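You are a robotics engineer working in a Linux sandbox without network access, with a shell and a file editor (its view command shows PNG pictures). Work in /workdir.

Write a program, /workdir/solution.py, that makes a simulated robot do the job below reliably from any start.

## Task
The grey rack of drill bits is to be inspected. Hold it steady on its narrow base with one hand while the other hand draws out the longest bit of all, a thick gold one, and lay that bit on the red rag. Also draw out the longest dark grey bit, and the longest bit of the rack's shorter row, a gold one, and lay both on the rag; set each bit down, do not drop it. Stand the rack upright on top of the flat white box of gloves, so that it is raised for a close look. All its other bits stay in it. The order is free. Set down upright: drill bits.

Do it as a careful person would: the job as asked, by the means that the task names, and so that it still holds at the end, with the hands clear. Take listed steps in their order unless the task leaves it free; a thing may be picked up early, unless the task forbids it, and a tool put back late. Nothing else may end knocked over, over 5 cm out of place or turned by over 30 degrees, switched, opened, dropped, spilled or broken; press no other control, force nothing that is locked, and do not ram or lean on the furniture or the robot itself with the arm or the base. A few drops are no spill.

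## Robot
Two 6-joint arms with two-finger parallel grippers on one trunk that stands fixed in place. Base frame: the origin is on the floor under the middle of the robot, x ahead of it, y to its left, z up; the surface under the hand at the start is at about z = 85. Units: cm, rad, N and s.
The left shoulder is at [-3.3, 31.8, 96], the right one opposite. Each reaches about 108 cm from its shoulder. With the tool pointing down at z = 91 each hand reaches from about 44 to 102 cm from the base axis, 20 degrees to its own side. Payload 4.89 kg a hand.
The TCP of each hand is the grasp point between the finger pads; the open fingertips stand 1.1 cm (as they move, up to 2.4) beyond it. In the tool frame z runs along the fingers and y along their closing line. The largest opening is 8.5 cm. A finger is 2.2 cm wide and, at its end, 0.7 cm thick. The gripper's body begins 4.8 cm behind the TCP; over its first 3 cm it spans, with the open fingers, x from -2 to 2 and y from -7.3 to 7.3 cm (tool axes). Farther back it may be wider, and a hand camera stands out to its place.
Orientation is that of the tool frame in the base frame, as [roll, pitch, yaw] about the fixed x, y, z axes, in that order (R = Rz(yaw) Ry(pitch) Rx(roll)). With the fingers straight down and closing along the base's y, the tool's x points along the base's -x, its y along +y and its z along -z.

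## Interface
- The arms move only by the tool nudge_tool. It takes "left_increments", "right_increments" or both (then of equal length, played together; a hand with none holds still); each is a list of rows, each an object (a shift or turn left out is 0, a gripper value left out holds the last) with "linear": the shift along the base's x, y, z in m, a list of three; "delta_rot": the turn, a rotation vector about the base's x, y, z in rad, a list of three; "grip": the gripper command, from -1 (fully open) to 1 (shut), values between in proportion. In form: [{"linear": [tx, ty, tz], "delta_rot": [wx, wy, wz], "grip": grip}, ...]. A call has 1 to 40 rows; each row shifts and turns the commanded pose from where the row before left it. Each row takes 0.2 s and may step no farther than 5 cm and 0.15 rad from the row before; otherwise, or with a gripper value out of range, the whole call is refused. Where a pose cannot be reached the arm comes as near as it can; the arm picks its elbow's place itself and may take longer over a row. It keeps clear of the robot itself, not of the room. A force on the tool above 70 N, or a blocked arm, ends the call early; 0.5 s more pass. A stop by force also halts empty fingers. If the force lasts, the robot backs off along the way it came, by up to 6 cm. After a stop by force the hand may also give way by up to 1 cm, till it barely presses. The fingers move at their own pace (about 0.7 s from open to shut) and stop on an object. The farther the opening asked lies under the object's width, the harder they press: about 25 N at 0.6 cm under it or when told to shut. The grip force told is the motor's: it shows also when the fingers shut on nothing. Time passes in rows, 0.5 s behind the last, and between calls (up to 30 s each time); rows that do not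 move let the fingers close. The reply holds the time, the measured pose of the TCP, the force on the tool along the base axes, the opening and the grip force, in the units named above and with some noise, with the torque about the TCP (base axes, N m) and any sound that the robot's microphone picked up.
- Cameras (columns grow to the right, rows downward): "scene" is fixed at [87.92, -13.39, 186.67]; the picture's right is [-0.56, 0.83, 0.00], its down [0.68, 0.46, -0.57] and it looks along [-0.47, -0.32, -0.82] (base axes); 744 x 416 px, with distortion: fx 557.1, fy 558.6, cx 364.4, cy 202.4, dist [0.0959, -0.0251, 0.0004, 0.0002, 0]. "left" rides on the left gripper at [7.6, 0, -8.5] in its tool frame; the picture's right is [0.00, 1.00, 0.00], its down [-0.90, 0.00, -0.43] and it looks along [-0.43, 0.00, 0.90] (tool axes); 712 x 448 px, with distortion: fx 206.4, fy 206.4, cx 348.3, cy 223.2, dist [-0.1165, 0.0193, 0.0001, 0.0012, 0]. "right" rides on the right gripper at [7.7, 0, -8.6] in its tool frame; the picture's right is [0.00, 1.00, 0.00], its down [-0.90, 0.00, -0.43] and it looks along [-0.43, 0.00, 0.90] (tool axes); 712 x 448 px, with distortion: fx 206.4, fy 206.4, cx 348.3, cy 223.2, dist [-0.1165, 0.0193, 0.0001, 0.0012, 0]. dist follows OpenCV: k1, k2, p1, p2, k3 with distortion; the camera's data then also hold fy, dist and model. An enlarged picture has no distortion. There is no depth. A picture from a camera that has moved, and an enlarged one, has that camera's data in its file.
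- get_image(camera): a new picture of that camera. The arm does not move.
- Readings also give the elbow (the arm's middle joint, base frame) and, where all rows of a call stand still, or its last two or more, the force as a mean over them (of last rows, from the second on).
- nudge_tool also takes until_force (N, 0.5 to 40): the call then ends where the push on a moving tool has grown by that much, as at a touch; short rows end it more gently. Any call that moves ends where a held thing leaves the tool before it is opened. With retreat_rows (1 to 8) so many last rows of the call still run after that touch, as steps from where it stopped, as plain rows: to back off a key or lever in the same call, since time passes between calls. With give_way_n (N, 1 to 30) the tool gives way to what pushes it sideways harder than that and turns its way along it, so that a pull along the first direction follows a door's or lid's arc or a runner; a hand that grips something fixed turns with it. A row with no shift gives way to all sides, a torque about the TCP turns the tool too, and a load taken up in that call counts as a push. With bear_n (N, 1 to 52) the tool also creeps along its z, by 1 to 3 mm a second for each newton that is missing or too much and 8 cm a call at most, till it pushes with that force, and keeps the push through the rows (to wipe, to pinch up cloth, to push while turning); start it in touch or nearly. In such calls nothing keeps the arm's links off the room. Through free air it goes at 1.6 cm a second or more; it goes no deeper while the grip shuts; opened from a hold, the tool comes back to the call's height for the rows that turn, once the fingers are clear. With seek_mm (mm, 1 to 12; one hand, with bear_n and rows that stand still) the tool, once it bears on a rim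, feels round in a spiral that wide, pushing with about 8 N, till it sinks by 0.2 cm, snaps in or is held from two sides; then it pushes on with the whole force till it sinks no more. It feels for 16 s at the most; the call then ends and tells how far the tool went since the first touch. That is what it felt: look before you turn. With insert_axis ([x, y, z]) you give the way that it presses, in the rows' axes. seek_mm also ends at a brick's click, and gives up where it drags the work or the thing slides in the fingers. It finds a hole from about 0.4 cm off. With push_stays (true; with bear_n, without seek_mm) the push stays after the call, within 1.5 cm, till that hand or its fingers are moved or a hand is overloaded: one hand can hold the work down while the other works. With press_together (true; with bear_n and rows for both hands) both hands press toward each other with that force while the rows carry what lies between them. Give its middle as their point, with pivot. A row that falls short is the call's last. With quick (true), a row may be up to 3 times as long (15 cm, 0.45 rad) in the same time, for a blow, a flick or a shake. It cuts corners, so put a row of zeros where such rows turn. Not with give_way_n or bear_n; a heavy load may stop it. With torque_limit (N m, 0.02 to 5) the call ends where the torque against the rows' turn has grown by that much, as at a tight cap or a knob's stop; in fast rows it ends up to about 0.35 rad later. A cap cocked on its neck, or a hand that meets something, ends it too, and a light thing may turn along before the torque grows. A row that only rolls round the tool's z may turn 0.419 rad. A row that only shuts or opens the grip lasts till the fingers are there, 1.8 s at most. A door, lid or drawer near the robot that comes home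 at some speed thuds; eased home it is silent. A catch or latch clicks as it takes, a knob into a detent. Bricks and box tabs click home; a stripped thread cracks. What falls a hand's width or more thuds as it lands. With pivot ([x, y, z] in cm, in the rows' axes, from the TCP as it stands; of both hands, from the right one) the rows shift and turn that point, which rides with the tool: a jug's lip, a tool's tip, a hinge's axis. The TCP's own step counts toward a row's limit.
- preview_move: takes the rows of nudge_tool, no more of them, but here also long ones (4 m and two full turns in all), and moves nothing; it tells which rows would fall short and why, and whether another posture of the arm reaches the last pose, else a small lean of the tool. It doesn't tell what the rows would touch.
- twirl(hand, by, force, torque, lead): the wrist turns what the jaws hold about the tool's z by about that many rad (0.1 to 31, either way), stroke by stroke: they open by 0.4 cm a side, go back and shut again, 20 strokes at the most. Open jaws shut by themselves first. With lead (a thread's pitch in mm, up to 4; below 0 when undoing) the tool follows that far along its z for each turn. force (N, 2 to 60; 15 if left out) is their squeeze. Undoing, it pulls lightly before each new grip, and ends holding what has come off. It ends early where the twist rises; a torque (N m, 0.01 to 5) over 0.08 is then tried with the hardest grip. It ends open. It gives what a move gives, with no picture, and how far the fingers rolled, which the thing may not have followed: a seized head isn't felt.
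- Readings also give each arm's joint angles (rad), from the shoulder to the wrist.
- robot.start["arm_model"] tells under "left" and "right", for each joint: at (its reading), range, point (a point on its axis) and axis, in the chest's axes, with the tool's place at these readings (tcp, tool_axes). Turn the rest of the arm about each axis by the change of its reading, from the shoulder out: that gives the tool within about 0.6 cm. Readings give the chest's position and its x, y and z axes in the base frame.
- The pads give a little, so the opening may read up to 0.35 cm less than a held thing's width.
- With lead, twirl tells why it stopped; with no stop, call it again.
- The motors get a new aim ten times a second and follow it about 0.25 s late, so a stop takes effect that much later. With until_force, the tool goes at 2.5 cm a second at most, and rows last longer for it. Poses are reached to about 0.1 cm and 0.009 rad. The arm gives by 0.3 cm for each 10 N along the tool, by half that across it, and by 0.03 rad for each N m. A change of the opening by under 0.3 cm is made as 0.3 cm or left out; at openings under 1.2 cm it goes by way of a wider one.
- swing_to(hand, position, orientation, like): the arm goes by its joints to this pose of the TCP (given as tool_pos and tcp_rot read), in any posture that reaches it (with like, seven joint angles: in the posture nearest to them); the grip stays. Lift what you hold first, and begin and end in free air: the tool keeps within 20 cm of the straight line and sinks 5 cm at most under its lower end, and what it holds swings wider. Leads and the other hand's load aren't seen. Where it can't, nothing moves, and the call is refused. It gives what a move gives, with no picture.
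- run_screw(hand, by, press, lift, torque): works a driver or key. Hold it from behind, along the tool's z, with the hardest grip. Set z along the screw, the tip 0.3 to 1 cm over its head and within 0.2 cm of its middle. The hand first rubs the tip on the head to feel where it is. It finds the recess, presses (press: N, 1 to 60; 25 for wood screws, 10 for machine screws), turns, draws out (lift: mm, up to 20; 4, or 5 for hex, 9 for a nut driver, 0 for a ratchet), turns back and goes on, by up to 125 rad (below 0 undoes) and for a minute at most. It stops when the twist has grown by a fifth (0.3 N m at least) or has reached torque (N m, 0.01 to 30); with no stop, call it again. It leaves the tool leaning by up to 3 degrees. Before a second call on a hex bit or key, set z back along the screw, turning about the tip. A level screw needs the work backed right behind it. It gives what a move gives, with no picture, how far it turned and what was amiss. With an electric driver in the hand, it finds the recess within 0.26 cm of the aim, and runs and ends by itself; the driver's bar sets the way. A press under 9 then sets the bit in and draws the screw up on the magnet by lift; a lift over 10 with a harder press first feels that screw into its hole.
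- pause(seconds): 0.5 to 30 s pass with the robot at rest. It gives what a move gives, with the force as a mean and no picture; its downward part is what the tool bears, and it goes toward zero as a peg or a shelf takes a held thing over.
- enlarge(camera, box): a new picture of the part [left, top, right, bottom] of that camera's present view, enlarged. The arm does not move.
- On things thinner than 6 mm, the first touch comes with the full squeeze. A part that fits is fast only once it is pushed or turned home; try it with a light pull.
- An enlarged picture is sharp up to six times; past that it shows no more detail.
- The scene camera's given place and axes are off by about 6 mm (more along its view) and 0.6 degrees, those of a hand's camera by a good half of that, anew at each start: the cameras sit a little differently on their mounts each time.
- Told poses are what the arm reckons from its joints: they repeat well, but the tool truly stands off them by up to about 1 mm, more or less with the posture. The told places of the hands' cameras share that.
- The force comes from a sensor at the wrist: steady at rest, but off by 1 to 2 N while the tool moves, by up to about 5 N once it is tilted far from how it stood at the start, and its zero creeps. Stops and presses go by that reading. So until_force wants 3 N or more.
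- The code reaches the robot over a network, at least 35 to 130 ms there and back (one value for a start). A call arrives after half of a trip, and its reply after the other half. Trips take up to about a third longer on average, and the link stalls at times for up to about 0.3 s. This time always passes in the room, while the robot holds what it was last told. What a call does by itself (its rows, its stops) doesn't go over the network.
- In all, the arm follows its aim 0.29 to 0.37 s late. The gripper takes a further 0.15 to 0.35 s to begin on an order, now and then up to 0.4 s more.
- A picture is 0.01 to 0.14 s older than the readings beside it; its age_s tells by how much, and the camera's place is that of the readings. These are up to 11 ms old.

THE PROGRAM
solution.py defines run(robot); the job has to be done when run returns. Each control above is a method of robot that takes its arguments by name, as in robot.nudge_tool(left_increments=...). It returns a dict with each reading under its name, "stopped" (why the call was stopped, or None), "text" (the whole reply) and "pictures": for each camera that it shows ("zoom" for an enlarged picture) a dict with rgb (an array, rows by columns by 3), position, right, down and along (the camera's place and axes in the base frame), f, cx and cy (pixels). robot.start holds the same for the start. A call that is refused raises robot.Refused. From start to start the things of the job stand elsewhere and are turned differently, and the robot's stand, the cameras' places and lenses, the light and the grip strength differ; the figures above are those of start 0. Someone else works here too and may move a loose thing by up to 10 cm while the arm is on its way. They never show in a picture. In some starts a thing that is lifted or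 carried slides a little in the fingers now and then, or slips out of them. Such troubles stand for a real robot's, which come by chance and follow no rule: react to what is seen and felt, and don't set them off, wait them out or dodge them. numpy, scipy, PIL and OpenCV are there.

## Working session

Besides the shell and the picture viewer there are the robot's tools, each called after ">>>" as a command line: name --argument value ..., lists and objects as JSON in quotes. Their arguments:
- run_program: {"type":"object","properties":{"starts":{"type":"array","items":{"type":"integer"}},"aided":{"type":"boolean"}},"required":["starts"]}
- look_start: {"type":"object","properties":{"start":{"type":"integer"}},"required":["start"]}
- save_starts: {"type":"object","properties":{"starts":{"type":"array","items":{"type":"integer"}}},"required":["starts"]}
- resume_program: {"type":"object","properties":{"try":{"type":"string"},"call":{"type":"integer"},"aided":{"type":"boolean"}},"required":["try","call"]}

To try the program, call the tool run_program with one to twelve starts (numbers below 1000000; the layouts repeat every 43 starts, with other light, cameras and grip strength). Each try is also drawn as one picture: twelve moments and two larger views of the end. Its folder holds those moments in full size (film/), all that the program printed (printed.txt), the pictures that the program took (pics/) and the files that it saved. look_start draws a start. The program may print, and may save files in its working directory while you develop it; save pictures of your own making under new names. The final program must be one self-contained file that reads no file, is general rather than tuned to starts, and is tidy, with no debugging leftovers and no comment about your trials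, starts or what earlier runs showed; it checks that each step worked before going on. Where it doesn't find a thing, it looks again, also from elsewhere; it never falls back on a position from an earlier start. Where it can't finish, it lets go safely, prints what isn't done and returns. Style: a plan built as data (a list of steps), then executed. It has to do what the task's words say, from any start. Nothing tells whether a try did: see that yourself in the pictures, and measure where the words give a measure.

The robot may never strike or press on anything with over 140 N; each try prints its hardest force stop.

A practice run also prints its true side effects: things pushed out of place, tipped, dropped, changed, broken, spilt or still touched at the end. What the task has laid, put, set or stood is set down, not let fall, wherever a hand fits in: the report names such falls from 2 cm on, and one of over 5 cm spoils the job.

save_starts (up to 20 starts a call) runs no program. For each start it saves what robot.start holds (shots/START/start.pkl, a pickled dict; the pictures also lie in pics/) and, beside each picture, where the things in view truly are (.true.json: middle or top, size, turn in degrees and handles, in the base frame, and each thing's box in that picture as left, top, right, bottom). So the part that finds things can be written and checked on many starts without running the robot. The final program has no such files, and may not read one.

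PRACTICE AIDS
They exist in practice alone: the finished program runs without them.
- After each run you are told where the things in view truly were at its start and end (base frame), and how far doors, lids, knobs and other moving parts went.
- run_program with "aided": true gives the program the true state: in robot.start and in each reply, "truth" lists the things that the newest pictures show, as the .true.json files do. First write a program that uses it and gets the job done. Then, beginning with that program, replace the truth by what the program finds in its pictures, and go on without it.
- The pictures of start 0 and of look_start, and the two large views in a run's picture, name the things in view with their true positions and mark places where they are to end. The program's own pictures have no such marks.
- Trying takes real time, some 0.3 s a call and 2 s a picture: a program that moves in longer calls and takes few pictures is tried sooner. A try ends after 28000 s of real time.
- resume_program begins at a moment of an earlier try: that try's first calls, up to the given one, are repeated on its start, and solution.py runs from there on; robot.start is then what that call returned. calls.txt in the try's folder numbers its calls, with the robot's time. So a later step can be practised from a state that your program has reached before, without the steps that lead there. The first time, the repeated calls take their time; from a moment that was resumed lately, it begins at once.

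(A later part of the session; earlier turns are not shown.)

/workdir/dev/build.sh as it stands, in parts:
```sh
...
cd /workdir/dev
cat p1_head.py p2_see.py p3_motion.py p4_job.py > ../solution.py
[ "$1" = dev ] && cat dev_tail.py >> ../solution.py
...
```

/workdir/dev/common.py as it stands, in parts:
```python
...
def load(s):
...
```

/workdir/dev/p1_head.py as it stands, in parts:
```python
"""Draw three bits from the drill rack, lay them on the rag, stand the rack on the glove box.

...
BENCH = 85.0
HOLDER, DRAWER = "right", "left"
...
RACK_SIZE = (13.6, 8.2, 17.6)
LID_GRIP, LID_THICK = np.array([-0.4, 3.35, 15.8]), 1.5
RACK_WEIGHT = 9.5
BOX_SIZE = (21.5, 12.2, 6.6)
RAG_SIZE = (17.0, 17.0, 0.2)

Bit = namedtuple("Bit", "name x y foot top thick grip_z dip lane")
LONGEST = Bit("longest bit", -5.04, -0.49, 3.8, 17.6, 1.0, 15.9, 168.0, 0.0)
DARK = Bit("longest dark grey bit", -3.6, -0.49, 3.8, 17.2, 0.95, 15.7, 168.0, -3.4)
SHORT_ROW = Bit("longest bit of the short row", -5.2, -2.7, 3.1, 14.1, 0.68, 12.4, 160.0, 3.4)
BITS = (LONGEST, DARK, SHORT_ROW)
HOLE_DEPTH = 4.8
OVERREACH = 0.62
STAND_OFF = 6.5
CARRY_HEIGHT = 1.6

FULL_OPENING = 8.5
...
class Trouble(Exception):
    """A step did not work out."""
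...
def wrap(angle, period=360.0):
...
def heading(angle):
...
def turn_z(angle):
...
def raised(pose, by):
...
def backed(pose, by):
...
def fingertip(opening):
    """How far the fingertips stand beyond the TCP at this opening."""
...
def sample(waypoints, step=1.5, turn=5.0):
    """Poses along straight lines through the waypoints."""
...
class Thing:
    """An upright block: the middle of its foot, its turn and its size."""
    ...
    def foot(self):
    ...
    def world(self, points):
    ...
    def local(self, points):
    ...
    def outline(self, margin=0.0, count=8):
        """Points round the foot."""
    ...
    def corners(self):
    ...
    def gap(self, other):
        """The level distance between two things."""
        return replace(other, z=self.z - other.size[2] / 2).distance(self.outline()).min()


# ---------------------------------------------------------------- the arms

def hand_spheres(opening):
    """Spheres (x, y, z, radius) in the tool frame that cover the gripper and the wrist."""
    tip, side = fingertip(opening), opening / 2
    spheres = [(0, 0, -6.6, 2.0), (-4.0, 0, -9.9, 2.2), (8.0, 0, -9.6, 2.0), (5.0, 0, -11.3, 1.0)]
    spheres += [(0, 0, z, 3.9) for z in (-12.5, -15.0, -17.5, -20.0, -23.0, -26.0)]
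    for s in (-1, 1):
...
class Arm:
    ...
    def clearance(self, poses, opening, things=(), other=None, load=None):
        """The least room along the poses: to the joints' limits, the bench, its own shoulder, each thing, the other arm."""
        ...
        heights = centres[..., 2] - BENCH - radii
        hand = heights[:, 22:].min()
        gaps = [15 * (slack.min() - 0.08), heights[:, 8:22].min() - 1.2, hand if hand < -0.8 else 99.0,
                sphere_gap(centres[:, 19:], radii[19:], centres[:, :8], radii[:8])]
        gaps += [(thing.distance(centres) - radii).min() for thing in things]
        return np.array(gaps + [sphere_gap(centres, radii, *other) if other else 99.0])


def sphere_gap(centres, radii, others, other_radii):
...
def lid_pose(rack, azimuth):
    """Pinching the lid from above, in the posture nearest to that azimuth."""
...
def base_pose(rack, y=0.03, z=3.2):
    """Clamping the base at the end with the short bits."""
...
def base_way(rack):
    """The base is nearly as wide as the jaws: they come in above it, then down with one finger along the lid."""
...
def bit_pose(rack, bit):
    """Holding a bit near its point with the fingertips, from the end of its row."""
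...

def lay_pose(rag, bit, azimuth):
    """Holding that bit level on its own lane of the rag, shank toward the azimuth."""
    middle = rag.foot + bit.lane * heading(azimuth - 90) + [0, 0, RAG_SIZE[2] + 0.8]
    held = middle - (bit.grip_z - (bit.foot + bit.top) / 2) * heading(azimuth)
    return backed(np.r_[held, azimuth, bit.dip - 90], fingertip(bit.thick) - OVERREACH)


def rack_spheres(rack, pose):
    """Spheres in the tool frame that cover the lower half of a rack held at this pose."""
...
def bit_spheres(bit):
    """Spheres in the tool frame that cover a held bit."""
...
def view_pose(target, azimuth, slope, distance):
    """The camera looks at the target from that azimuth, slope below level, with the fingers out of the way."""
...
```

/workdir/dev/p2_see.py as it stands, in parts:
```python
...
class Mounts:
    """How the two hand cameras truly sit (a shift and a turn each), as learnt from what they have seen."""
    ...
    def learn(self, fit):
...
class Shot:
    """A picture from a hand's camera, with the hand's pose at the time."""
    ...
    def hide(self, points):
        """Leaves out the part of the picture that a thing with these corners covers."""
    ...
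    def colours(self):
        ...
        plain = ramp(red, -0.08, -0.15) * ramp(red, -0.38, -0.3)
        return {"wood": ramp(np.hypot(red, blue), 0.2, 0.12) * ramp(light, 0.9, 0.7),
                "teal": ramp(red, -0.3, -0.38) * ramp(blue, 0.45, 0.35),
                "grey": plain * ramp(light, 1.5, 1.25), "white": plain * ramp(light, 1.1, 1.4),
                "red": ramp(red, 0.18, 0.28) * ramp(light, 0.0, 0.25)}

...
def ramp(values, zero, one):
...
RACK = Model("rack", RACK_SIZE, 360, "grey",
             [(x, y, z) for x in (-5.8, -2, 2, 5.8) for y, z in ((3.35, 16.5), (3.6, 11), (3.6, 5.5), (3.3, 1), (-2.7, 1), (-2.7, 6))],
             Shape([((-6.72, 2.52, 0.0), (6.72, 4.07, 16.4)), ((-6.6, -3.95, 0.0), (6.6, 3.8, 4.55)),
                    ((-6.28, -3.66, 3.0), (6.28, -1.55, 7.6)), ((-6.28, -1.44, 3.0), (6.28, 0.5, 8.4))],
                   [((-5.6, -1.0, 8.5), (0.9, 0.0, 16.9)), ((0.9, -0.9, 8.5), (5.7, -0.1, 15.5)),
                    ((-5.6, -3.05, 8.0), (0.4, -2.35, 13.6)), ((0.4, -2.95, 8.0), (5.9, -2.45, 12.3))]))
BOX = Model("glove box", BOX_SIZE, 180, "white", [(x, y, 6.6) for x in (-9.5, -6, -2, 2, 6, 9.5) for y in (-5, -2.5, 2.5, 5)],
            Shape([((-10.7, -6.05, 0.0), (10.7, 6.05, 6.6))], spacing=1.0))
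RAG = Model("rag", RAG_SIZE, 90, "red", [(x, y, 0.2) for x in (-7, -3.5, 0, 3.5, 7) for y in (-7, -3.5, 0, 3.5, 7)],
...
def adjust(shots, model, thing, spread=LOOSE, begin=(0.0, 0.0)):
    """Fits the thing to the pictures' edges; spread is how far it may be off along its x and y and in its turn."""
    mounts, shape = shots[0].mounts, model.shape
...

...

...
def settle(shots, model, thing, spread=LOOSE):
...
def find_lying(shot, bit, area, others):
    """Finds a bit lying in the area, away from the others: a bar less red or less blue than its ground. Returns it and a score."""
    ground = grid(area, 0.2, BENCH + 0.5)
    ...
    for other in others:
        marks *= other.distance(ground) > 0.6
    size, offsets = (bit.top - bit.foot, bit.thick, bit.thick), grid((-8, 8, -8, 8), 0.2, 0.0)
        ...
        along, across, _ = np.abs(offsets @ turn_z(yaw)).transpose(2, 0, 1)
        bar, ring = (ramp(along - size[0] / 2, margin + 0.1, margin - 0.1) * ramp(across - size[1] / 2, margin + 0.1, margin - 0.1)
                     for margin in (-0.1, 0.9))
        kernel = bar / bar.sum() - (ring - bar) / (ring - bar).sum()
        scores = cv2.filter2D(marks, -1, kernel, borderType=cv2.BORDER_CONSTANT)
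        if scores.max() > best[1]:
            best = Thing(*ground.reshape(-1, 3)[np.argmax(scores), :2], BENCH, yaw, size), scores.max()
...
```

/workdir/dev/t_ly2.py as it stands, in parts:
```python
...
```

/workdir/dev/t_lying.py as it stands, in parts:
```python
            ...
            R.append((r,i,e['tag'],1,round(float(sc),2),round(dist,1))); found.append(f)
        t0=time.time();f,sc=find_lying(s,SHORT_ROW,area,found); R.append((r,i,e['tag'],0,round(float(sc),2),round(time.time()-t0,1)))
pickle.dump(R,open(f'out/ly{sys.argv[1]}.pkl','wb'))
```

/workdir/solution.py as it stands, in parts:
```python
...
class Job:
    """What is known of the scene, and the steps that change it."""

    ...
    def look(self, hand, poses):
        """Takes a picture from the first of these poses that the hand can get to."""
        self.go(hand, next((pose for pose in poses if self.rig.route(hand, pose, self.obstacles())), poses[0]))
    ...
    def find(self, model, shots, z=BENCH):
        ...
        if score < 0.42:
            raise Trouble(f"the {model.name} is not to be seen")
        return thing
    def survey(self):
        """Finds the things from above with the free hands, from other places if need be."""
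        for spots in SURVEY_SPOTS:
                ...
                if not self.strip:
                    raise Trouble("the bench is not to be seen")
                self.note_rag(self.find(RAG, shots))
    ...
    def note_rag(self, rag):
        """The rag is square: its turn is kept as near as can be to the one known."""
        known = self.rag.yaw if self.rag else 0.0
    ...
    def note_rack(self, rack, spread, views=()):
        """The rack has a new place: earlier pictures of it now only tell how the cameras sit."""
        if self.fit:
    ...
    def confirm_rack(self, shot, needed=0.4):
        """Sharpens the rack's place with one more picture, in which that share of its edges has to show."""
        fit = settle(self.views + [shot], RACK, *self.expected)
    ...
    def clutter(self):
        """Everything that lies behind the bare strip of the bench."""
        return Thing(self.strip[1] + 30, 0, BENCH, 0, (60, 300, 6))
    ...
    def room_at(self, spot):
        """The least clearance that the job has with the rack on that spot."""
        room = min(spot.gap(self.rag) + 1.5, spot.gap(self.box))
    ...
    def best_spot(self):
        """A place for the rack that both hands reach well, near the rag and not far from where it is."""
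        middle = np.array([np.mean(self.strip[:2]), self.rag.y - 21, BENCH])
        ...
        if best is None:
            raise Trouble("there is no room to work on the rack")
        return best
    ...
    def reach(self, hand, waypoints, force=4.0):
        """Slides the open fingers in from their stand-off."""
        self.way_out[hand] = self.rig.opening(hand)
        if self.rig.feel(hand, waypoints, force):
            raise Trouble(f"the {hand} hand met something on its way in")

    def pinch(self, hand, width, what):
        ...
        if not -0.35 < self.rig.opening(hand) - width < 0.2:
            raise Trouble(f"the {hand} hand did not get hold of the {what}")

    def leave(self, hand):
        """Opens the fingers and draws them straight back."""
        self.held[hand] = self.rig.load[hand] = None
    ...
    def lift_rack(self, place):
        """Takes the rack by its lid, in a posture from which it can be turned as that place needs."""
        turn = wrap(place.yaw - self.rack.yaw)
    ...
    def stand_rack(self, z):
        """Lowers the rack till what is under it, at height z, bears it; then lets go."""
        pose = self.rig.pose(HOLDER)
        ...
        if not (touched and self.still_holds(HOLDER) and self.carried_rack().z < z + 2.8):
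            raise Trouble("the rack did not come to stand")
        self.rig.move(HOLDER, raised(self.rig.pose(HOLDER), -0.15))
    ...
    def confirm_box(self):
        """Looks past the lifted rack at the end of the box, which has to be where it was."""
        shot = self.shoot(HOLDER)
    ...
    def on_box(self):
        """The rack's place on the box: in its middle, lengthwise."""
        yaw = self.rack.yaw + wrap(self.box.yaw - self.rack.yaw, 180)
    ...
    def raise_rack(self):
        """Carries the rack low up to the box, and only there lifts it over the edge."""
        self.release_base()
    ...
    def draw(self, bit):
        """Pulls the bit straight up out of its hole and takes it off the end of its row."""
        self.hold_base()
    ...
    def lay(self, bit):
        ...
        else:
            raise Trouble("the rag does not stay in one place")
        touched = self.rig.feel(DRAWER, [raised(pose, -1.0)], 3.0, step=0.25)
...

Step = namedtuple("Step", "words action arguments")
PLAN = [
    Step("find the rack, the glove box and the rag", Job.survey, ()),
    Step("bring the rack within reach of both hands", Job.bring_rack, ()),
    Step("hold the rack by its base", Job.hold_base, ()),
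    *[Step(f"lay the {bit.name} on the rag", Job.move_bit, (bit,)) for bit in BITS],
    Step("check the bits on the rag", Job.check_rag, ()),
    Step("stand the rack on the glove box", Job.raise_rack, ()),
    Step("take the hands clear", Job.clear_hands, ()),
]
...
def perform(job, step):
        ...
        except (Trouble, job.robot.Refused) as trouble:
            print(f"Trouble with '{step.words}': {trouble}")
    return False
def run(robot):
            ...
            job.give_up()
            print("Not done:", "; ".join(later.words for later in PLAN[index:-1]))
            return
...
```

View /workdir/dev/out/z.png

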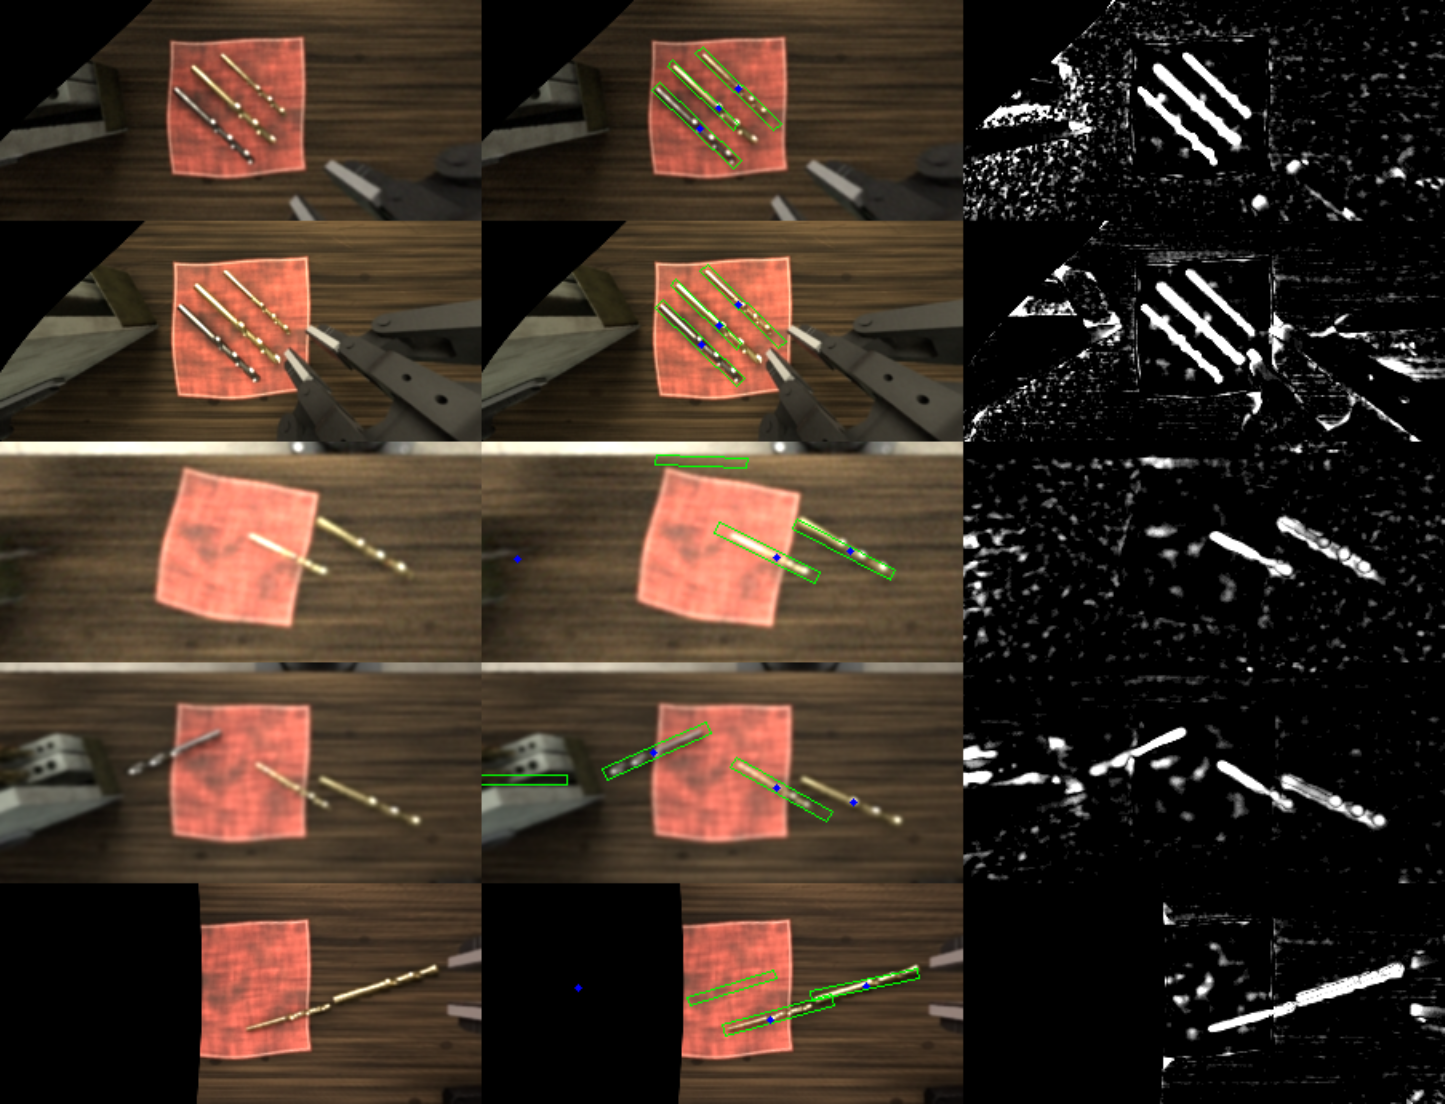

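```bash
cd /workdir/dev && cp p4_job.py p4_old.py && python3 - <<'E'
def sub(path, pairs):
    s=open(path).read()
    for a,b in pairs:
        assert s.count(a)==1,(path,a,s.count(a))
        s=s.replace(a,b)
    open(path,'w').write(s)

sub('p1_head.py',[
('''Bit = namedtuple("Bit", "name x y foot top thick grip_z dip lane")
LONGEST = Bit("longest bit", -5.04, -0.49, 3.8, 17.6, 1.0, 15.9, 168.0, 0.0)
DARK = Bit("longest dark grey bit", -3.6, -0.49, 3.8, 17.2, 0.95, 15.7, 168.0, -3.4)
SHORT_ROW = Bit("longest bit of the short row", -5.2, -2.7, 3.1, 14.1, 0.68, 12.4, 160.0, 3.4)
BITS = (LONGEST, DARK, SHORT_ROW)
HOLE_DEPTH = 4.8
''','''Bit = namedtuple("Bit", "name x y foot top thick grip_z dip")
BITS = (Bit("longest bit", -5.04, -0.49, 3.8, 17.6, 1.0, 15.9, 168.0),
        Bit("longest dark grey bit", -3.6, -0.49, 3.8, 17.2, 0.95, 15.7, 168.0),
        Bit("longest bit of the short row", -5.2, -2.7, 3.1, 14.1, 0.68, 12.4, 160.0))
LANES = (0.0, -3.2, 3.2, -1.6, 1.6, -4.4, 4.4)
PULL = 6.8
'''),
('CARRY_HEIGHT = 1.6\n','HOVER = 3.5\nCARRY_HEIGHT = 1.6\n'),
('''        return replace(other, z=self.z - other.size[2] / 2).distance(self.outline()).min()
''','''        return replace(other, z=self.z - other.size[2] / 2).distance(self.outline()).min()

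    def underlies(self, other, overhang=0.0):
        """Whether the other's foot is all over this thing."""
        return (np.abs(self.local(other.outline())[:, :2]) < np.array(self.size[:2]) / 2 + overhang).all()
'''),
('''        hand = heights[:, 22:].min()
        gaps = [15 * (slack.min() - 0.08), heights[:, 8:22].min() - 1.2, hand if hand < -0.8 else 99.0,
                sphere_gap(centres[:, 19:], radii[19:], centres[:, :8], radii[:8])]
''','''        hand = heights[:, HAND].min()
        gaps = [15 * (slack.min() - 0.08), heights[:, FOREARM].min() - 1.2, hand if hand < -0.8 else 99.0,
                99.0 if load is None else heights[:, -len(load):].min(),
                sphere_gap(centres[:, WRIST_ON], radii[WRIST_ON], centres[:, UPPER_ARM], radii[UPPER_ARM])]
'''),
('''# ---------------------------------------------------------------- the arms

''','''# ---------------------------------------------------------------- the arms

# Parts of the list of spheres that covers an arm.
UPPER_ARM, FOREARM, WRIST_ON, HAND = slice(0, 8), slice(8, 22), slice(19, None), slice(22, None)


'''),
('''def lay_pose(rag, bit, azimuth):
    """Holding that bit level on its own lane of the rag, shank toward the azimuth."""
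    middle = rag.foot + bit.lane * heading(azimuth - 90) + [0, 0, RAG_SIZE[2] + 0.8]
    held = middle - (bit.grip_z - (bit.foot + bit.top) / 2) * heading(azimuth)
    return backed(np.r_[held, azimuth, bit.dip - 90], fingertip(bit.thick) - OVERREACH)
''','''def lane(rag, bit, turn, aside):
    """A place for the bit on the rag, turned against it and aside from its middle."""
    yaw = rag.yaw + turn
    return Thing(*rag.foot + aside * heading(yaw - 90), yaw, (bit.top - bit.foot, bit.thick, bit.thick))


def level_pose(place, bit):
    """Holding the bit level just over that place, its shank pointing the way that the place is turned."""
    held = place.world([(bit.foot + bit.top) / 2 - bit.grip_z, 0.0, RAG_SIZE[2] + 0.8])
    return backed(np.r_[held, place.yaw, bit.dip - 90], fingertip(bit.thick) - OVERREACH)
''')])

sub('p2_see.py',[
('''other.distance(ground) > 0.6''','''other.distance(ground) > 0.8'''),
('''        bar, ring = (ramp(along - size[0] / 2, margin + 0.1, margin - 0.1) * ramp(across - size[1] / 2, margin + 0.1, margin - 0.1)
                     for margin in (-0.1, 0.9))
        kernel = bar / bar.sum() - (ring - bar) / (ring - bar).sum()
        scores = cv2.filter2D(marks, -1, kernel, borderType=cv2.BORDER_CONSTANT)
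''','''        outside = np.maximum(along - size[0] / 2, across - size[1] / 2)
        bar, ring = ramp(outside, 0.2, -0.1), ramp(np.abs(outside - 0.8), 0.5, 0.2)
        scores = cv2.filter2D(marks, -1, bar / bar.sum() - ring / ring.sum(), borderType=cv2.BORDER_CONSTANT)
'''),
('''    """Finds a bit lying in the area, away from the others: a bar less red or less blue than its ground. Returns it and a score."""''',
 '''    """Finds a lying bit, apart from the others, as a bar less red or less blue than its ground. Returns it and a score."""'''),
('''        return {"wood": ramp(np.hypot(red, blue), 0.2, 0.12) * ramp(light, 0.9, 0.7),
                "teal": ramp(red, -0.3, -0.38) * ramp(blue, 0.45, 0.35),
                "grey": plain * ramp(light, 1.5, 1.25), "white": plain * ramp(light, 1.1, 1.4),
                "red": ramp(red, 0.18, 0.28) * ramp(light, 0.0, 0.25)}''','''        return {"wood": ramp(np.hypot(red, blue), 0.2, 0.12) * ramp(light, 0.9, 0.7),
                "grey": plain * ramp(light, 1.5, 1.25),
                "white": plain * ramp(light, 1.1, 1.4),
                "red": ramp(red, 0.18, 0.28) * ramp(light, 0.0, 0.25)}''')])
E
cat > p4_job.py <<'E'


# ---------------------------------------------------------------- the job

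SURVEY_SPOTS = ({DRAWER: (46, -5), HOLDER: (46, -55)}, {HOLDER: (46, -72), DRAWER: (48, -20)},
                {DRAWER: (50, 10), HOLDER: (44, -40)})
REST = {DRAWER: np.array([42.0, 35.0, 122.0, 180.0, 90.0]), HOLDER: np.array([45.0, -55.0, 124.0, 180.0, 90.0])}
BOX_TOP = BENCH + BOX_SIZE[2]
FOUND = 0.42


class Job:
    """What is known of the scene, and the steps that change it."""

    def __init__(self, robot):
        self.robot, self.rig, self.mounts = robot, Rig(robot), Mounts()
        self.strip = self.rack = self.box = self.rag = None
        self.views, self.fit, self.expected = [], None, None
        self.held, self.way_out = {HOLDER: None, DRAWER: None}, {}
        self.grip_turn = self.empty_load = self.lane_turn = None
        self.drawn, self.lying = set(), {}

    # -------- looking

    def shoot(self, hand):
        picture = self.robot.get_image(camera=hand)["pictures"][hand]
        return Shot(picture, hand, self.rig.position(hand), self.rig.axes(hand), self.rig.opening(hand), self.mounts)

    def look(self, hand, poses):
        """Takes a picture from the first of these poses that the hand can get to."""
        self.go(hand, next((pose for pose in poses if self.rig.route(hand, pose, self.obstacles())), poses[0]))
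        return self.shoot(hand)

    def area(self):
        return self.strip + np.array([2, -2, 2, -2])

    def find(self, model, shots):
        thing, score = search(shots, model, self.area())
        if score < FOUND:
            raise Trouble(f"the {model.name} is not to be seen")
        return thing

    def find_rack_and_box(self, shots):
        rack, score = None, 0.0
        if self.rack and self.rack.z == BOX_TOP:
            rack, score = search(shots, RACK, np.repeat(self.box.foot[:2], 2) + [-11, 11, -11, 11], BOX_TOP)
        if score < FOUND:
            self.box = self.find(BOX, shots)
            rack = self.find(RACK, shots)
        self.fit = None
        self.note_rack(rack, LOOSE, shots)

    def survey(self):
        """Finds the things from above with the free hands, from other places if need be."""
        for spots in SURVEY_SPOTS:
            hands = [hand for hand in spots if hand == DRAWER or not self.held[hand]]
            try:
                for hand in hands:
                    self.go(hand, view_pose(np.r_[spots[hand], BENCH], 180, 90, 45))
                shots = [self.shoot(hand) for hand in hands]
                self.strip = self.strip or find_strip(shots)
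                if not self.strip:
                    raise Trouble("the bench is not to be seen")
                self.note_rag(self.find(RAG, shots))
                if HOLDER in hands:
                    self.find_rack_and_box(shots)
                return
            except Trouble as trouble:
                last = trouble
        raise last

    def note_rag(self, rag):
        """The rag is square: its turn is kept as near as can be to the one known."""
        known = self.rag.yaw if self.rag else 0.0
        self.rag = replace(rag, yaw=known + wrap(rag.yaw - known, 90))

    def confirm_rag(self, shot):
        """Whether the rag is still where it was; if it is not, its new place is noted."""
        known = self.rag
        self.note_rag(self.find(RAG, [shot]))
        if np.abs(self.rag.outline() - known.outline()).max() < 1.5:
            self.rag = known
        return self.rag is known

    def note_rack(self, rack, spread, views=()):
        """The rack has a new place: earlier pictures of it now only tell how the cameras sit."""
        if self.fit:
            self.mounts.learn(self.fit)
        self.rack, self.expected, self.views, self.fit = rack, (rack, spread), list(views), None

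    def confirm_rack(self, shot, needed=0.4):
        """Sharpens the rack's place with one more picture, in which that share of its edges has to show."""
        fit = settle(self.views + [shot], RACK, *self.expected)
        if fit.support[-1] < needed or np.linalg.norm(fit.thing.foot - self.rack.foot) > 1.8:
            raise Trouble("the rack is not seen where it was")
        self.rack, self.fit, self.views = fit.thing, fit, self.views[-3:] + [shot]

    def inspect_rack(self, hand, turns):
        """Adds a close, slanting view of the rack from the first of these sides that can be reached."""
        for turn, slope in product(turns, (55, 70, 40)):
            pose = view_pose(self.rack.world([0, 0, 9]), (self.rack.yaw + turn) % 360, slope, 25)
            if self.rig.route(hand, pose, self.obstacles()):
                self.confirm_rack(self.look(hand, [pose]), 0.0)
                return

    def confirm_box(self):
        """Looks past the lifted rack at the end of the box, which has to be where it was."""
        shot = self.shoot(HOLDER)
        shot.hide(self.carried_rack().corners())
        fit = adjust([shot], BOX, self.box)
        if fit.support[0] < 0.45 or np.abs(fit.thing.outline() - self.box.outline()).max() > 1.5:
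            raise Trouble("the glove box is not seen where it was")

    def find_bits(self, shot):
        """Notes where the drawn bits lie, as far as the picture shows them."""
        shot.hide(replace(self.rack, size=np.add(RACK_SIZE, [2, 3, 0])).corners())
        shot.hide(self.rig.spheres(HOLDER)[0][0, HAND])
        area, self.lying = (*self.area()[:2], self.rag.y - 30, self.rag.y + 30), {}
        for bit in BITS:
            if bit in self.drawn:
                place, score = find_lying(shot, bit, area, self.lying.values())
                if score > FOUND:
                    self.lying[bit] = place

    # -------- room to work

    def clutter(self):
        """Everything that lies behind the bare strip of the bench."""
        return Thing(self.strip[1] + 30, 0, BENCH, 0, (60, 300, 6))

    def obstacles(self):
        things = [self.box, self.strip and self.clutter(), self.held[HOLDER] != "lid" and self.rack, *self.lying.values()]
        return [thing for thing in things if thing]

    def go(self, hand, pose, **pace):
        """Travels to the pose; the drawing hand makes way for the other."""
        if hand == HOLDER and not self.rig.route(hand, pose, self.obstacles()):
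            self.rig.travel(DRAWER, REST[DRAWER], self.obstacles())
        self.rig.travel(hand, pose, self.obstacles(), **pace)

    def on_strip(self, thing, margin):
        points = thing.outline(margin)[:, :2]
        return (points > self.strip[::2]).all() and (points < self.strip[1::2]).all()

    def best_lanes(self, spot):
        """The room for laying the bits while the rack is held on that spot, and the best turn of their lanes."""
        holder, options = self.rig.spheres(HOLDER, base_pose(spot), RACK_SIZE[1]), []
        for turn in (225, 270, 240, 210, 180, 300, 135, 90):
            poses = np.array([raised(level_pose(lane(self.rag, bit, turn, aside), bit), by)
                              for bit, aside in zip(BITS, LANES) for by in (1, 5)])
            room = self.rig.arms[DRAWER].clearance(poses, 2.0, [spot, self.box, self.clutter()], holder).min()
            options.append((min(room, 3.0), turn))
            if room >= 3.0:
                break
        return max(options, key=lambda option: option[0])

    def room_at(self, spot):
        """The least clearance that the job has with the rack on that spot."""
        room = min(spot.gap(self.rag) + 1.5, spot.gap(self.box))
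        if room < 2.1 or not self.on_strip(spot, 1.0):
            return -99.0
        things, arms = [self.box, self.clutter()], self.rig.arms
        holding = sample(base_way(spot) + [backed(base_pose(spot), STAND_OFF)])
        drawing = np.array([backed(raised(bit_pose(spot, bit), up), back)
                            for bit, up, back in product(BITS, (0, PULL), (0, STAND_OFF))])
        room = min(room, arms[HOLDER].clearance(holding, FULL_OPENING, things).min())
        if room > 0:
            holder = self.rig.spheres(HOLDER, base_pose(spot), RACK_SIZE[1])
            room = min(room, arms[DRAWER].clearance(drawing, 2.0, things, holder).min(), self.best_lanes(spot)[0])
        return room

    def best_spot(self):
        """A place for the rack that both hands reach well, near the rag and not far from where it is."""
        middle = np.array([np.mean(self.strip[:2]), self.rag.y - 21, BENCH])
        spots = [Thing(*middle + [dx, dy, 0], yaw, RACK_SIZE)
                 for dx, dy, yaw in product(range(-8, 9, 2), range(-24, 50), range(-100, -20, 10))]
        costs = [0.05 * np.linalg.norm(spot.foot - middle) + 0.01 * abs(spot.yaw + 55)
                 + 0.01 * np.linalg.norm(spot.foot - self.rack.foot) for spot in spots]
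        best, worth = None, -2.0
        for index in np.argsort(costs):
            if 3.0 - costs[index] <= worth:
                break
            room = self.room_at(spots[index])
            if room > 1.0 and room - costs[index] > worth:
                best, worth = spots[index], room - costs[index]
        if best is None:
            raise Trouble("there is no room to work on the rack")
        return best

    # -------- taking hold and letting go

    def reach(self, hand, waypoints, force=4.0):
        """Slides the open fingers in from their stand-off."""
        self.way_out[hand] = self.rig.opening(hand)
        if self.rig.feel(hand, waypoints, force):
            raise Trouble(f"the {hand} hand met something on its way in")

    def pinch(self, hand, width, what):
        self.rig.grip(hand, 0.0)
        if not -0.35 < self.rig.opening(hand) - width < 0.2:
            raise Trouble(f"the {hand} hand did not get hold of the {what}")

    def leave(self, hand):
        """Opens the fingers and draws them straight back."""
        self.held[hand] = self.rig.load[hand] = None
        if hand in self.way_out:
            self.rig.grip(hand, self.way_out.pop(hand))
            self.rig.move(hand, backed(self.rig.pose(hand), STAND_OFF), step=1.5)

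    def still_holds(self, hand):
        return self.held[hand] and self.rig.opening(hand) > 0.3

    # -------- the rack

    def carried_rack(self):
        pose = self.rig.pose(HOLDER)
        yaw = pose[3] + self.grip_turn
        return Thing(*pose[:3] - turn_z(yaw) @ LID_GRIP, yaw, RACK_SIZE)

    def weigh_rack(self):
        if self.empty_load - self.rig.force(HOLDER)[2] < 0.65 * RACK_WEIGHT:
            raise Trouble("the rack does not hang free in the hand")

    def lift_rack(self, place):
        """Takes the rack by its lid, in a posture from which it can be turned as that place needs."""
        azimuth = lid_pose(self.rack, 145 - wrap(place.yaw - self.rack.yaw) / 2)[3]
        self.rig.grip(HOLDER, LID_THICK + 1.2)
        self.confirm_rack(self.look(HOLDER, [raised(lid_pose(self.rack, azimuth), STAND_OFF)]), 0.6)
        pose = lid_pose(self.rack, azimuth)
        self.rig.move(HOLDER, raised(pose, 4.8))
        self.reach(HOLDER, [pose])
        self.empty_load = self.rig.force(HOLDER)[2]
        self.pinch(HOLDER, LID_THICK, "lid")
        self.held[HOLDER], self.grip_turn = "lid", self.rack.yaw - pose[3]
        self.rig.load[HOLDER] = rack_spheres(self.rack, pose)
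        self.rig.move(HOLDER, raised(pose, CARRY_HEIGHT), step=0.6)
        self.weigh_rack()

    def carry_rack(self, place, height=CARRY_HEIGHT):
        """Brings the lifted rack over that place, by the shorter turn."""
        azimuth = self.rig.pose(HOLDER)[3] + wrap(place.yaw - self.carried_rack().yaw)
        self.go(HOLDER, raised(lid_pose(place, azimuth), height), step=2.0, turn=5.0)

    def stand_rack(self, z):
        """Lowers the rack till what is under it, at height z, bears it; then lets go."""
        pose = self.rig.pose(HOLDER)
        touched = self.rig.feel(HOLDER, [np.r_[pose[:2], z + LID_GRIP[2] - 0.8, pose[3:]]], 7.0, step=0.3)
        if not (touched and self.still_holds(HOLDER) and self.carried_rack().z < z + 3.0):
            raise Trouble("the rack did not come to stand")
        self.rig.move(HOLDER, raised(self.rig.pose(HOLDER), -0.15))
        self.note_rack(replace(self.carried_rack(), z=z), SET_DOWN)
        self.leave(HOLDER)
        self.confirm_rack(self.shoot(HOLDER))

    def bring_rack(self):
        if self.held[HOLDER] != "base" and self.room_at(self.rack) < 2.5:
            spot = self.best_spot()
            if self.room_at(self.rack) < self.room_at(spot) - 0.5:
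                self.inspect_rack(HOLDER, (-60, -120, -30, -150, 90))
                self.lift_rack(spot)
                self.carry_rack(spot)
                self.stand_rack(BENCH)

    def hold_base(self):
        if self.held[HOLDER] == "base":
            return
        self.bring_rack()
        self.rig.grip(HOLDER, FULL_OPENING)
        self.confirm_rack(self.look(HOLDER, base_way(self.rack)[:1]), 0.6)
        way = base_way(self.rack)
        self.rig.move(HOLDER, backed(way[1], 5.0))
        self.reach(HOLDER, way[1:2])
        self.reach(HOLDER, way[2:], force=8.0)
        self.pinch(HOLDER, RACK_SIZE[1], "base")
        self.held[HOLDER] = "base"
        aside = self.rack.local(self.rig.position(HOLDER))[1] - self.rack.local(way[-1][:3])[1]
        self.note_rack(Thing(*self.rack.world([0, aside, 0]), self.rack.yaw, RACK_SIZE), CLAMPED)

    def release_base(self):
        if self.held[HOLDER] == "base":
            self.go(DRAWER, REST[DRAWER])
            self.leave(HOLDER)
            self.note_rack(self.rack, SET_DOWN)

    def on_box(self):
        """The rack's place on the box: in its middle, lengthwise."""
        return Thing(self.box.x, self.box.y, BOX_TOP, self.rack.yaw + wrap(self.box.yaw - self.rack.yaw, 180), RACK_SIZE)

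    def raise_rack(self):
        """Carries the rack low up to the box, and only there lifts it over the edge."""
        self.release_base()
        if self.rack.z == BENCH:
            view = self.look(HOLDER, [view_pose(self.on_box().foot, 180, slope, 34) for slope in (90, 75, 60)])
            self.box = self.find(BOX, [view])
        elif self.box.underlies(self.rack):
            return
        place = self.on_box()
        self.lift_rack(place)
        if self.rack.z == BENCH:
            stops = [replace(place, x=x, y=y, z=BENCH) for x, y, _ in np.linspace(self.box.foot, self.rack.foot, 60)]
            beside = next((stop for stop in stops if stop.gap(self.box) > 5.0), None)
            if beside:
                self.carry_rack(beside)
                self.weigh_rack()
            self.rig.move(HOLDER, raised(self.rig.pose(HOLDER), BOX_SIZE[2] + 0.3), step=2.0)
        self.carry_rack(place, CARRY_HEIGHT + 0.3)
        self.confirm_box()
        self.stand_rack(BOX_TOP)
        if not self.box.underlies(self.rack):
            raise Trouble("the rack stands out over the glove box")

    # -------- the bits

    def draw(self, bit):
        """Pulls the bit straight up out of its hole and takes it off the end of its row."""
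        self.hold_base()
        if not self.views:
            self.inspect_rack(DRAWER, (135, 150, 165, 195, 180))
        self.rig.grip(DRAWER, bit.thick + 1.0)
        self.confirm_rack(self.look(DRAWER, [backed(bit_pose(self.rack, bit), STAND_OFF)]))
        pose = bit_pose(self.rack, bit)
        self.rig.move(DRAWER, backed(pose, 3.5), step=1.5)
        self.reach(DRAWER, [pose])
        self.pinch(DRAWER, bit.thick, bit.name)
        self.drawn.add(bit)
        try:
            self.rig.move(DRAWER, raised(pose, PULL), step=0.7)
        except Trouble:
            if self.rig.opening(DRAWER) > bit.thick / 2:
                self.rig.feel(DRAWER, [pose], 5.0)
            raise
        self.held[DRAWER], self.rig.load[DRAWER] = bit, bit_spheres(bit)
        self.rig.move(DRAWER, backed(raised(pose, PULL), STAND_OFF), step=2.0)
        lowered = raised(self.rig.pose(DRAWER), -PULL)
        if self.rig.clearance(DRAWER, lowered[None], self.obstacles()).min() > 1.0:
            self.rig.move(DRAWER, lowered, step=2.5)

    def free_lane(self, bit):
        """The first lane of the rag that the lying bits leave free, else the one with the most room."""
        if self.lane_turn is None:
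            self.lane_turn = self.best_lanes(self.rack)[1]
        places = [lane(self.rag, bit, self.lane_turn, aside) for aside in LANES]
        return max(places, key=lambda place: min([1.2] + [place.gap(other) for other in self.lying.values()]))

    def set_down(self, pose):
        """Lowers the held bit till it lies; one that hangs askew touches early and is pressed level."""
        for force in (3.0, 6.0):
            touched = self.rig.feel(DRAWER, [raised(pose, -1.0)], force, step=0.25)
            if self.rig.position(DRAWER)[2] < pose[2] + 0.5:
                break
        if not (touched and self.still_holds(DRAWER) and self.rig.position(DRAWER)[2] < pose[2] + 1.2):
            raise Trouble("the bit did not come to lie")
        self.rig.move(DRAWER, raised(self.rig.pose(DRAWER), 0.1))
        self.leave(DRAWER)

    def lay(self):
        """Lays the held bit on a free lane, having seen from just above it that the rag is still there."""
        for _ in range(3):
            pose = level_pose(self.free_lane(self.held[DRAWER]), self.held[DRAWER])
            self.go(DRAWER, raised(pose, HOVER), step=3.0, turn=6.0)
            if self.confirm_rag(self.shoot(DRAWER)):
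                self.set_down(pose)
                self.find_bits(self.shoot(DRAWER))
                return
        raise Trouble("the rag does not stay in one place")

    def strays(self):
        """The bits that lie off the rag or across its lanes."""
        return [bit for bit, place in self.lying.items() if not self.rag.underlies(place, 1.0)
                or self.lane_turn is None or abs(wrap(place.yaw - self.rag.yaw - self.lane_turn, 180)) > 25]

    def pick_up(self, bit):
        """Takes a lying bit from above: by its middle or, where there is no room for that, nearer to an end."""
        place = self.lying.pop(bit)
        self.rig.grip(DRAWER, bit.thick + 2.0)
        for (beyond, dip), turn in product(((0.0, 180.0), (4.0, 165.0), (-4.0, 195.0)), (0, 180)):
            hold = bit._replace(grip_z=(bit.foot + bit.top) / 2 + beyond, dip=dip)
            pose = level_pose(replace(place, yaw=(place.yaw + turn - 30) % 360 + 30), hold)
            if self.rig.clearance(DRAWER, pose[None], self.obstacles()).min() > 0.2 \
                    and self.rig.route(DRAWER, raised(pose, HOVER), self.obstacles()):
                break
        else:
            raise Trouble(f"there is no room to pick up the {bit.name}")
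        self.go(DRAWER, raised(pose, HOVER))
        self.way_out[DRAWER] = self.rig.opening(DRAWER)
        self.rig.feel(DRAWER, [raised(pose, -1.0)], 3.0, step=0.25)
        self.rig.move(DRAWER, raised(self.rig.pose(DRAWER), 0.25))
        self.pinch(DRAWER, bit.thick, bit.name)
        self.held[DRAWER], self.rig.load[DRAWER] = hold, bit_spheres(hold)
        self.rig.move(DRAWER, raised(pose, HOVER), step=1.0)

    def take_stray(self):
        """Looks over the drawn bits, and picks up one that does not lie well."""
        for spot in (self.rag.foot, self.rag.foot - [0, 10, 0], self.rag.foot + [0, 12, 0]):
            shot = self.look(DRAWER, [view_pose(spot, azimuth, 90, distance)
                                      for distance, azimuth in product((28, 36), (225, 180, 270))])
            self.confirm_rag(shot)
            self.find_bits(shot)
            if len(self.lying) == len(self.drawn):
                break
        if self.strays():
            self.pick_up(self.strays()[0])

    def count_bits(self):
        if self.strays() or len(self.lying) < len(self.drawn):
            raise Trouble("not every drawn bit is seen to lie on the rag")

    def move_bit(self, bit):
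        if bit in self.drawn and not self.held[DRAWER]:
            self.take_stray()
        if bit not in self.lying and not self.held[DRAWER]:
            self.draw(bit)
        if self.held[DRAWER]:
            self.lay()
        self.count_bits()

    def check_rag(self):
        if not self.held[DRAWER]:
            self.take_stray()
        if self.held[DRAWER]:
            self.lay()
        self.count_bits()

    # -------- after trouble, and at the end

    def put_rack_down(self):
        """Stands the lifted rack where it is or, if the bench is not free there, where it stood."""
        here = self.carried_rack()
        if min(here.gap(self.box), here.gap(self.rag)) > 0.5 and self.on_strip(here, 0.0):
            self.stand_rack(BENCH)
        else:
            self.carry_rack(self.rack, max(here.z - self.rack.z, 0.0) + 1.0)
            self.stand_rack(self.rack.z)

    def make_safe(self):
        """Frees the hands of all but the rack's base and a bit that is still held."""
        self.rig.force(HOLDER)
        if not self.still_holds(DRAWER):
            self.leave(DRAWER)
        if self.held[HOLDER] == "lid" and self.still_holds(HOLDER):
            self.put_rack_down()
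        elif self.held[HOLDER] == "lid":
            here = self.carried_rack()
            self.rack = replace(here, z=BOX_TOP if self.box.underlies(here, 4.0) else BENCH)
        if self.held[HOLDER] != "base":
            self.leave(HOLDER)

    def recover(self):
        self.make_safe()
        self.survey()

    def put_bit_down(self):
        if self.held[DRAWER]:
            pose = level_pose(self.free_lane(self.held[DRAWER]), self.held[DRAWER])
            self.go(DRAWER, raised(pose, HOVER), step=3.0, turn=6.0)
            self.set_down(pose)

    def clear_hands(self):
        self.release_base()
        for hand in (DRAWER, HOLDER):
            if not self.held[hand]:
                self.leave(hand)
                self.go(hand, REST[hand])


# ---------------------------------------------------------------- the plan

Step = namedtuple("Step", "words action arguments")
PLAN = [
    Step("find the rack, the glove box and the rag", Job.survey, ()),
    Step("bring the rack within reach of both hands", Job.bring_rack, ()),
    Step("hold the rack by its base", Job.hold_base, ()),
    *[Step(f"lay the {bit.name} on the rag", Job.move_bit, (bit,)) for bit in BITS],
    Step("stand the rack on the glove box", Job.raise_rack, ()),
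    Step("see that the bits still lie on the rag", Job.check_rag, ()),
    Step("take the hands clear", Job.clear_hands, ()),
]
GIVING_UP = [
    Step("put the rack down", Job.make_safe, ()),
    Step("put the bit down", Job.put_bit_down, ()),
    Step("take the hands clear", Job.clear_hands, ()),
]


def perform(job, step, attempts):
    """Tries the step, with a fresh look before each new attempt; tells whether it worked."""
    for attempt in range(attempts):
        try:
            if attempt:
                job.recover()
            step.action(job, *step.arguments)
            return True
        except (Trouble, job.robot.Refused) as trouble:
            print(f"Trouble with '{step.words}': {trouble}")
    return False


def run(robot):
    job = Job(robot)
    for index, step in enumerate(PLAN):
        if not perform(job, step, attempts=5):
            for last_step in GIVING_UP:
                perform(job, last_step, attempts=1)
            print("Not done:", "; ".join(later.words for later in PLAN[index:-1] or [step]))
            return
    print("Done.")
E
sed -i 's/SHORT_ROW/BITS[2]/' t_lying.py; (python3 t_lying.py 0 & python3 t_lying.py 1; wait); python3 t_ly2.py | cut -c1-1500; cat t_fake.py
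```

```text
'lay' 1 174 [0.76 0.77 0.82 0.91 0.95 0.96] [0.4 0.9 1.1]
'lay' 0 87 [0.12 0.14 0.16 0.23 0.37 0.52] [0.2 0.2 0.2]
'check_rag' 1 87 [0.81 0.81 0.83 0.94 0.97 0.98] [0.3 0.7 0.9]
'check_rag' 0 29 [0.15 0.15 0.16 0.22 0.37 0.41] [0.2 0.2 0.2]
'' 1 55 [0.24 0.31 0.68 0.83 0.92 0.94] [0.4  1.88 9.2 ]
'' 0 23 [0.15 0.17 0.23 0.29 0.41 0.47] [0.2 0.2 0.2]
[('015_start125', 15, '', 1, 0.39, np.float64(1.7)), ('015_start23', 11, '', 1, 0.68, np.float64(1.5)), ('015_start23', 15, '', 1, 0.55, np.float64(2.3)), ('015_start66', 7, '', 1, 0.74, np.float64(1.4)), ('015_start66', 8, '', 1, 0.72, np.float64(1.4)), ('015_start66', 8, '', 1, 0.3, np.float64(9.2)), ('015_start66', 9, '', 1, 0.76, np.float64(1.4)), ('015_start66', 11, '', 1, 0.68, np.float64(1.7)), ('015_start66', 11, '', 1, 0.24, np.float64(6.7))]
[('011_start10', 9, 'lay', 0, 0.27, 0.2), ('011_start10', 15, 'lay', 0, 0.27, 0.2), ('011_start10', 16, 'check_rag', 0, 0.27, 0.2), ('011_start3', 9, 'lay', 0, 0.26, 0.2), ('011_start8', 12, 'lay', 0, 0.29, 0.2), ('011_start8', 15, 'lay', 0, 0.29, 0.2), ('011_start8', 19, 'check_rag', 0, 0.26, 0.2), ('012_start11', 16, 'check_rag', 0, 0.27, 0.2), ('012_start13', 9, 'lay', 0, 0.28, 0.2), ('012_start15', 11, 'lay', 0, 0.26, 0.2), ('012_start17', 9, 'lay', 0, 0.28, 0.2), ('012_start17', 13, 'lay', 0, 0.26, 0.2), ('012_start17', 17, 'check_rag', 0, 0.32, 0.2), ('012_start19', 9, 'lay', 0, 0.26, 0.2), ('013_start23', 6, 'lay', 0, 0.27, 0.2), ('013_start25', 16, 'check_rag', 0, 0.29, 0.2), ('013_start27', 9, 'lay', 0, 0.27, 0.2), ('013_start29', 9, 'lay', 0, 0.26, 0.2), ('013_start31', 9, 'lay', 0, 0.27, 0.2), ('013_start31', 16, 'check_rag', 0, 0.3, 0.2), ('015_start125', 10, '', 0, 0.29, 0.2), ('015_start125', 11, '', 0, 0.29, 0.2), ('015_start125', 12, '', 0, 0.3, 0.2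), ('015_start125', 13, '', 0, 0.29, 0.2), ('015_start125', 14, '', 0, 0.27, 0.2), ('015_start125', 15, '', 0, 0.26, 0.2), ('015_start23', 11, '', 0, 0.3, 0.2), ('015_start23', 12, '', 0, 0.34, 0.2), ('015_start23', 13, '', 0, 0.29, 0.2), ('015_start23', 14, '', 0, 0.28, 0.2)]
"""kinematic dry run of the plan: perception replaced by the truth"""
from t_see import *
exec(open('p3_motion.py').read()+open('p4_job.py').read())
class Fake:
    Refused=RuntimeError
    def __init__(s,d):
        s.start=d;s.r={k:v for k,v in d.items() if k!='pictures'};s.calls=0;s.pics=0
        s.az={h:180. for h in('left','right')}
    def pause(s,seconds):
        s.r=dict(s.r,t=s.r['t']+seconds,right_force=[0,0,-9 if s.job.held[HOLDER]=='lid' else 0]);s.calls+=1;return s.r
    def nudge_tool(s,until_force=None,**k):
        (key,rows),=k.items();h=key.split('_')[0];r=s.r=dict(s.r);s.calls+=1
        p=np.array(r[h+'_tool_pos']);R=Rotation.from_euler('xyz',r[h+'_tcp_rot']);r['stopped']=None;p0=p
        for row in rows:
            assert np.linalg.norm(row.get('linear',0))<=.05 and np.linalg.norm(row.get('delta_rot',0))<=.15,row
            p=p+100*np.array(row.get('linear',[0,0,0]));R=Rotation.from_rotvec(row.get('delta_rot',[0,0,0]))*R
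            A=R.as_matrix();s.az[h]+=wrap(np.degrees(np.arctan2(A[0,1],-A[1,1]))-s.az[h])
            if 'grip' in row:r[h+'_grip_width']=(1-row['grip'])*4.25 or s.width;r['t']+=1
        r['t']+=.5+.2*len(rows)
        if until_force and s.job.held[h] and p[2]<p0[2]:r['stopped']='touch';p[2]+=.9
        r[h+'_tool_pos']=p;r[h+'_tcp_rot']=R.as_euler('xyz');r[h+'_joint angles']=[np.radians(s.az[h]-180)*(1 if h=='right' else -1),0,0,0,0,0,0]
        return r
def dry(s,rng=None):
    d,T=load(s);rack,box,rag=truths(T);W={'rack':rack,'glove box':box,'rag':rag};strip=(rag.x-14.5,rag.x+15,rag.y-101,25.)
    while rng is not None:
        n=rng.choice(list(W));a=rng.uniform(0,360);t=W[n];v=heading(a)*rng.uniform(5,10);t=replace(t,x=t.x+v[0],y=t.y+v[1],yaw=t.yaw+rng.uniform(-20,20));o=t.outline()
        if all(min(t.gap(u),u.gap(t))>1 for m,u in W.items() if m!=n) and o[:,0].min()>strip[0] and o[:,0].max()<strip[1] and o[:,1].min()>strip[2]:W[n]=t;break
    f=Fake(d);low=[]
    class J(Job):
        def shoot(j,h):f.pics+=1;return h
        def find(j,m,shots,z=85):return W[m.name]
        def confirm_rack(j,shot):j.views=[1]
        def confirm_box(j):f.pics+=1
        def check_rag(j):pass
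        def pinch(j,h,w,what):f.width=w;Job.pinch(j,h,w,what)
    j=f.job=J(f);j.strip=strip;tr=j.rig.travel
    def travel(h,goal,things,step=4.,turn=7.):
        way=j.rig.route(h,goal,things)
        if way:low.append((round(j.rig.clearance(h,sample(way),things).min(),1),h,str(j.held[h])[:12],len(way),round(sample(way)[:,2].max()-max(way[0][2],way[-1][2]),1)))
        tr(h,goal,things,step,turn)
    j.rig.travel=travel;spot=None
    for st in PLAN:
        try:getattr(j,st.action.__name__)(*st.arguments)
        except Trouble as e:print(s,'FAIL',st.words,e,'|',*[f'{n} {t.x:.0f} {t.y:.0f} {t.yaw:.0f}' for n,t in W.items()],spot);return
        if st.action is Job.hold_base:spot=(round(j.rack.x-W['rag'].x),round(j.rack.y-W['rag'].y),round(wrap(j.rack.yaw)),round(float(j.room_at(j.rack)),1))
    hops=[l for l in low if l[4]>0.5 and l[2]!='None']
    if min(low)[0]<1 or [h for h in hops if h[4]>2] or spot[3]<1.5 or spot[1]>0 or '-v' in sys.argv:print(s,spot,j.lay_azimuth,'t',round(f.r['t']),f.calls,f.pics,'min',*min(low),hops)
if __name__=='__main__':
    t0=time.process_time()
    for s in range(43):dry(s,np.random.default_rng(s+100*int(sys.argv[1])) if int(sys.argv[1]) else None)
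    print((time.process_time()-t0)/43)
```

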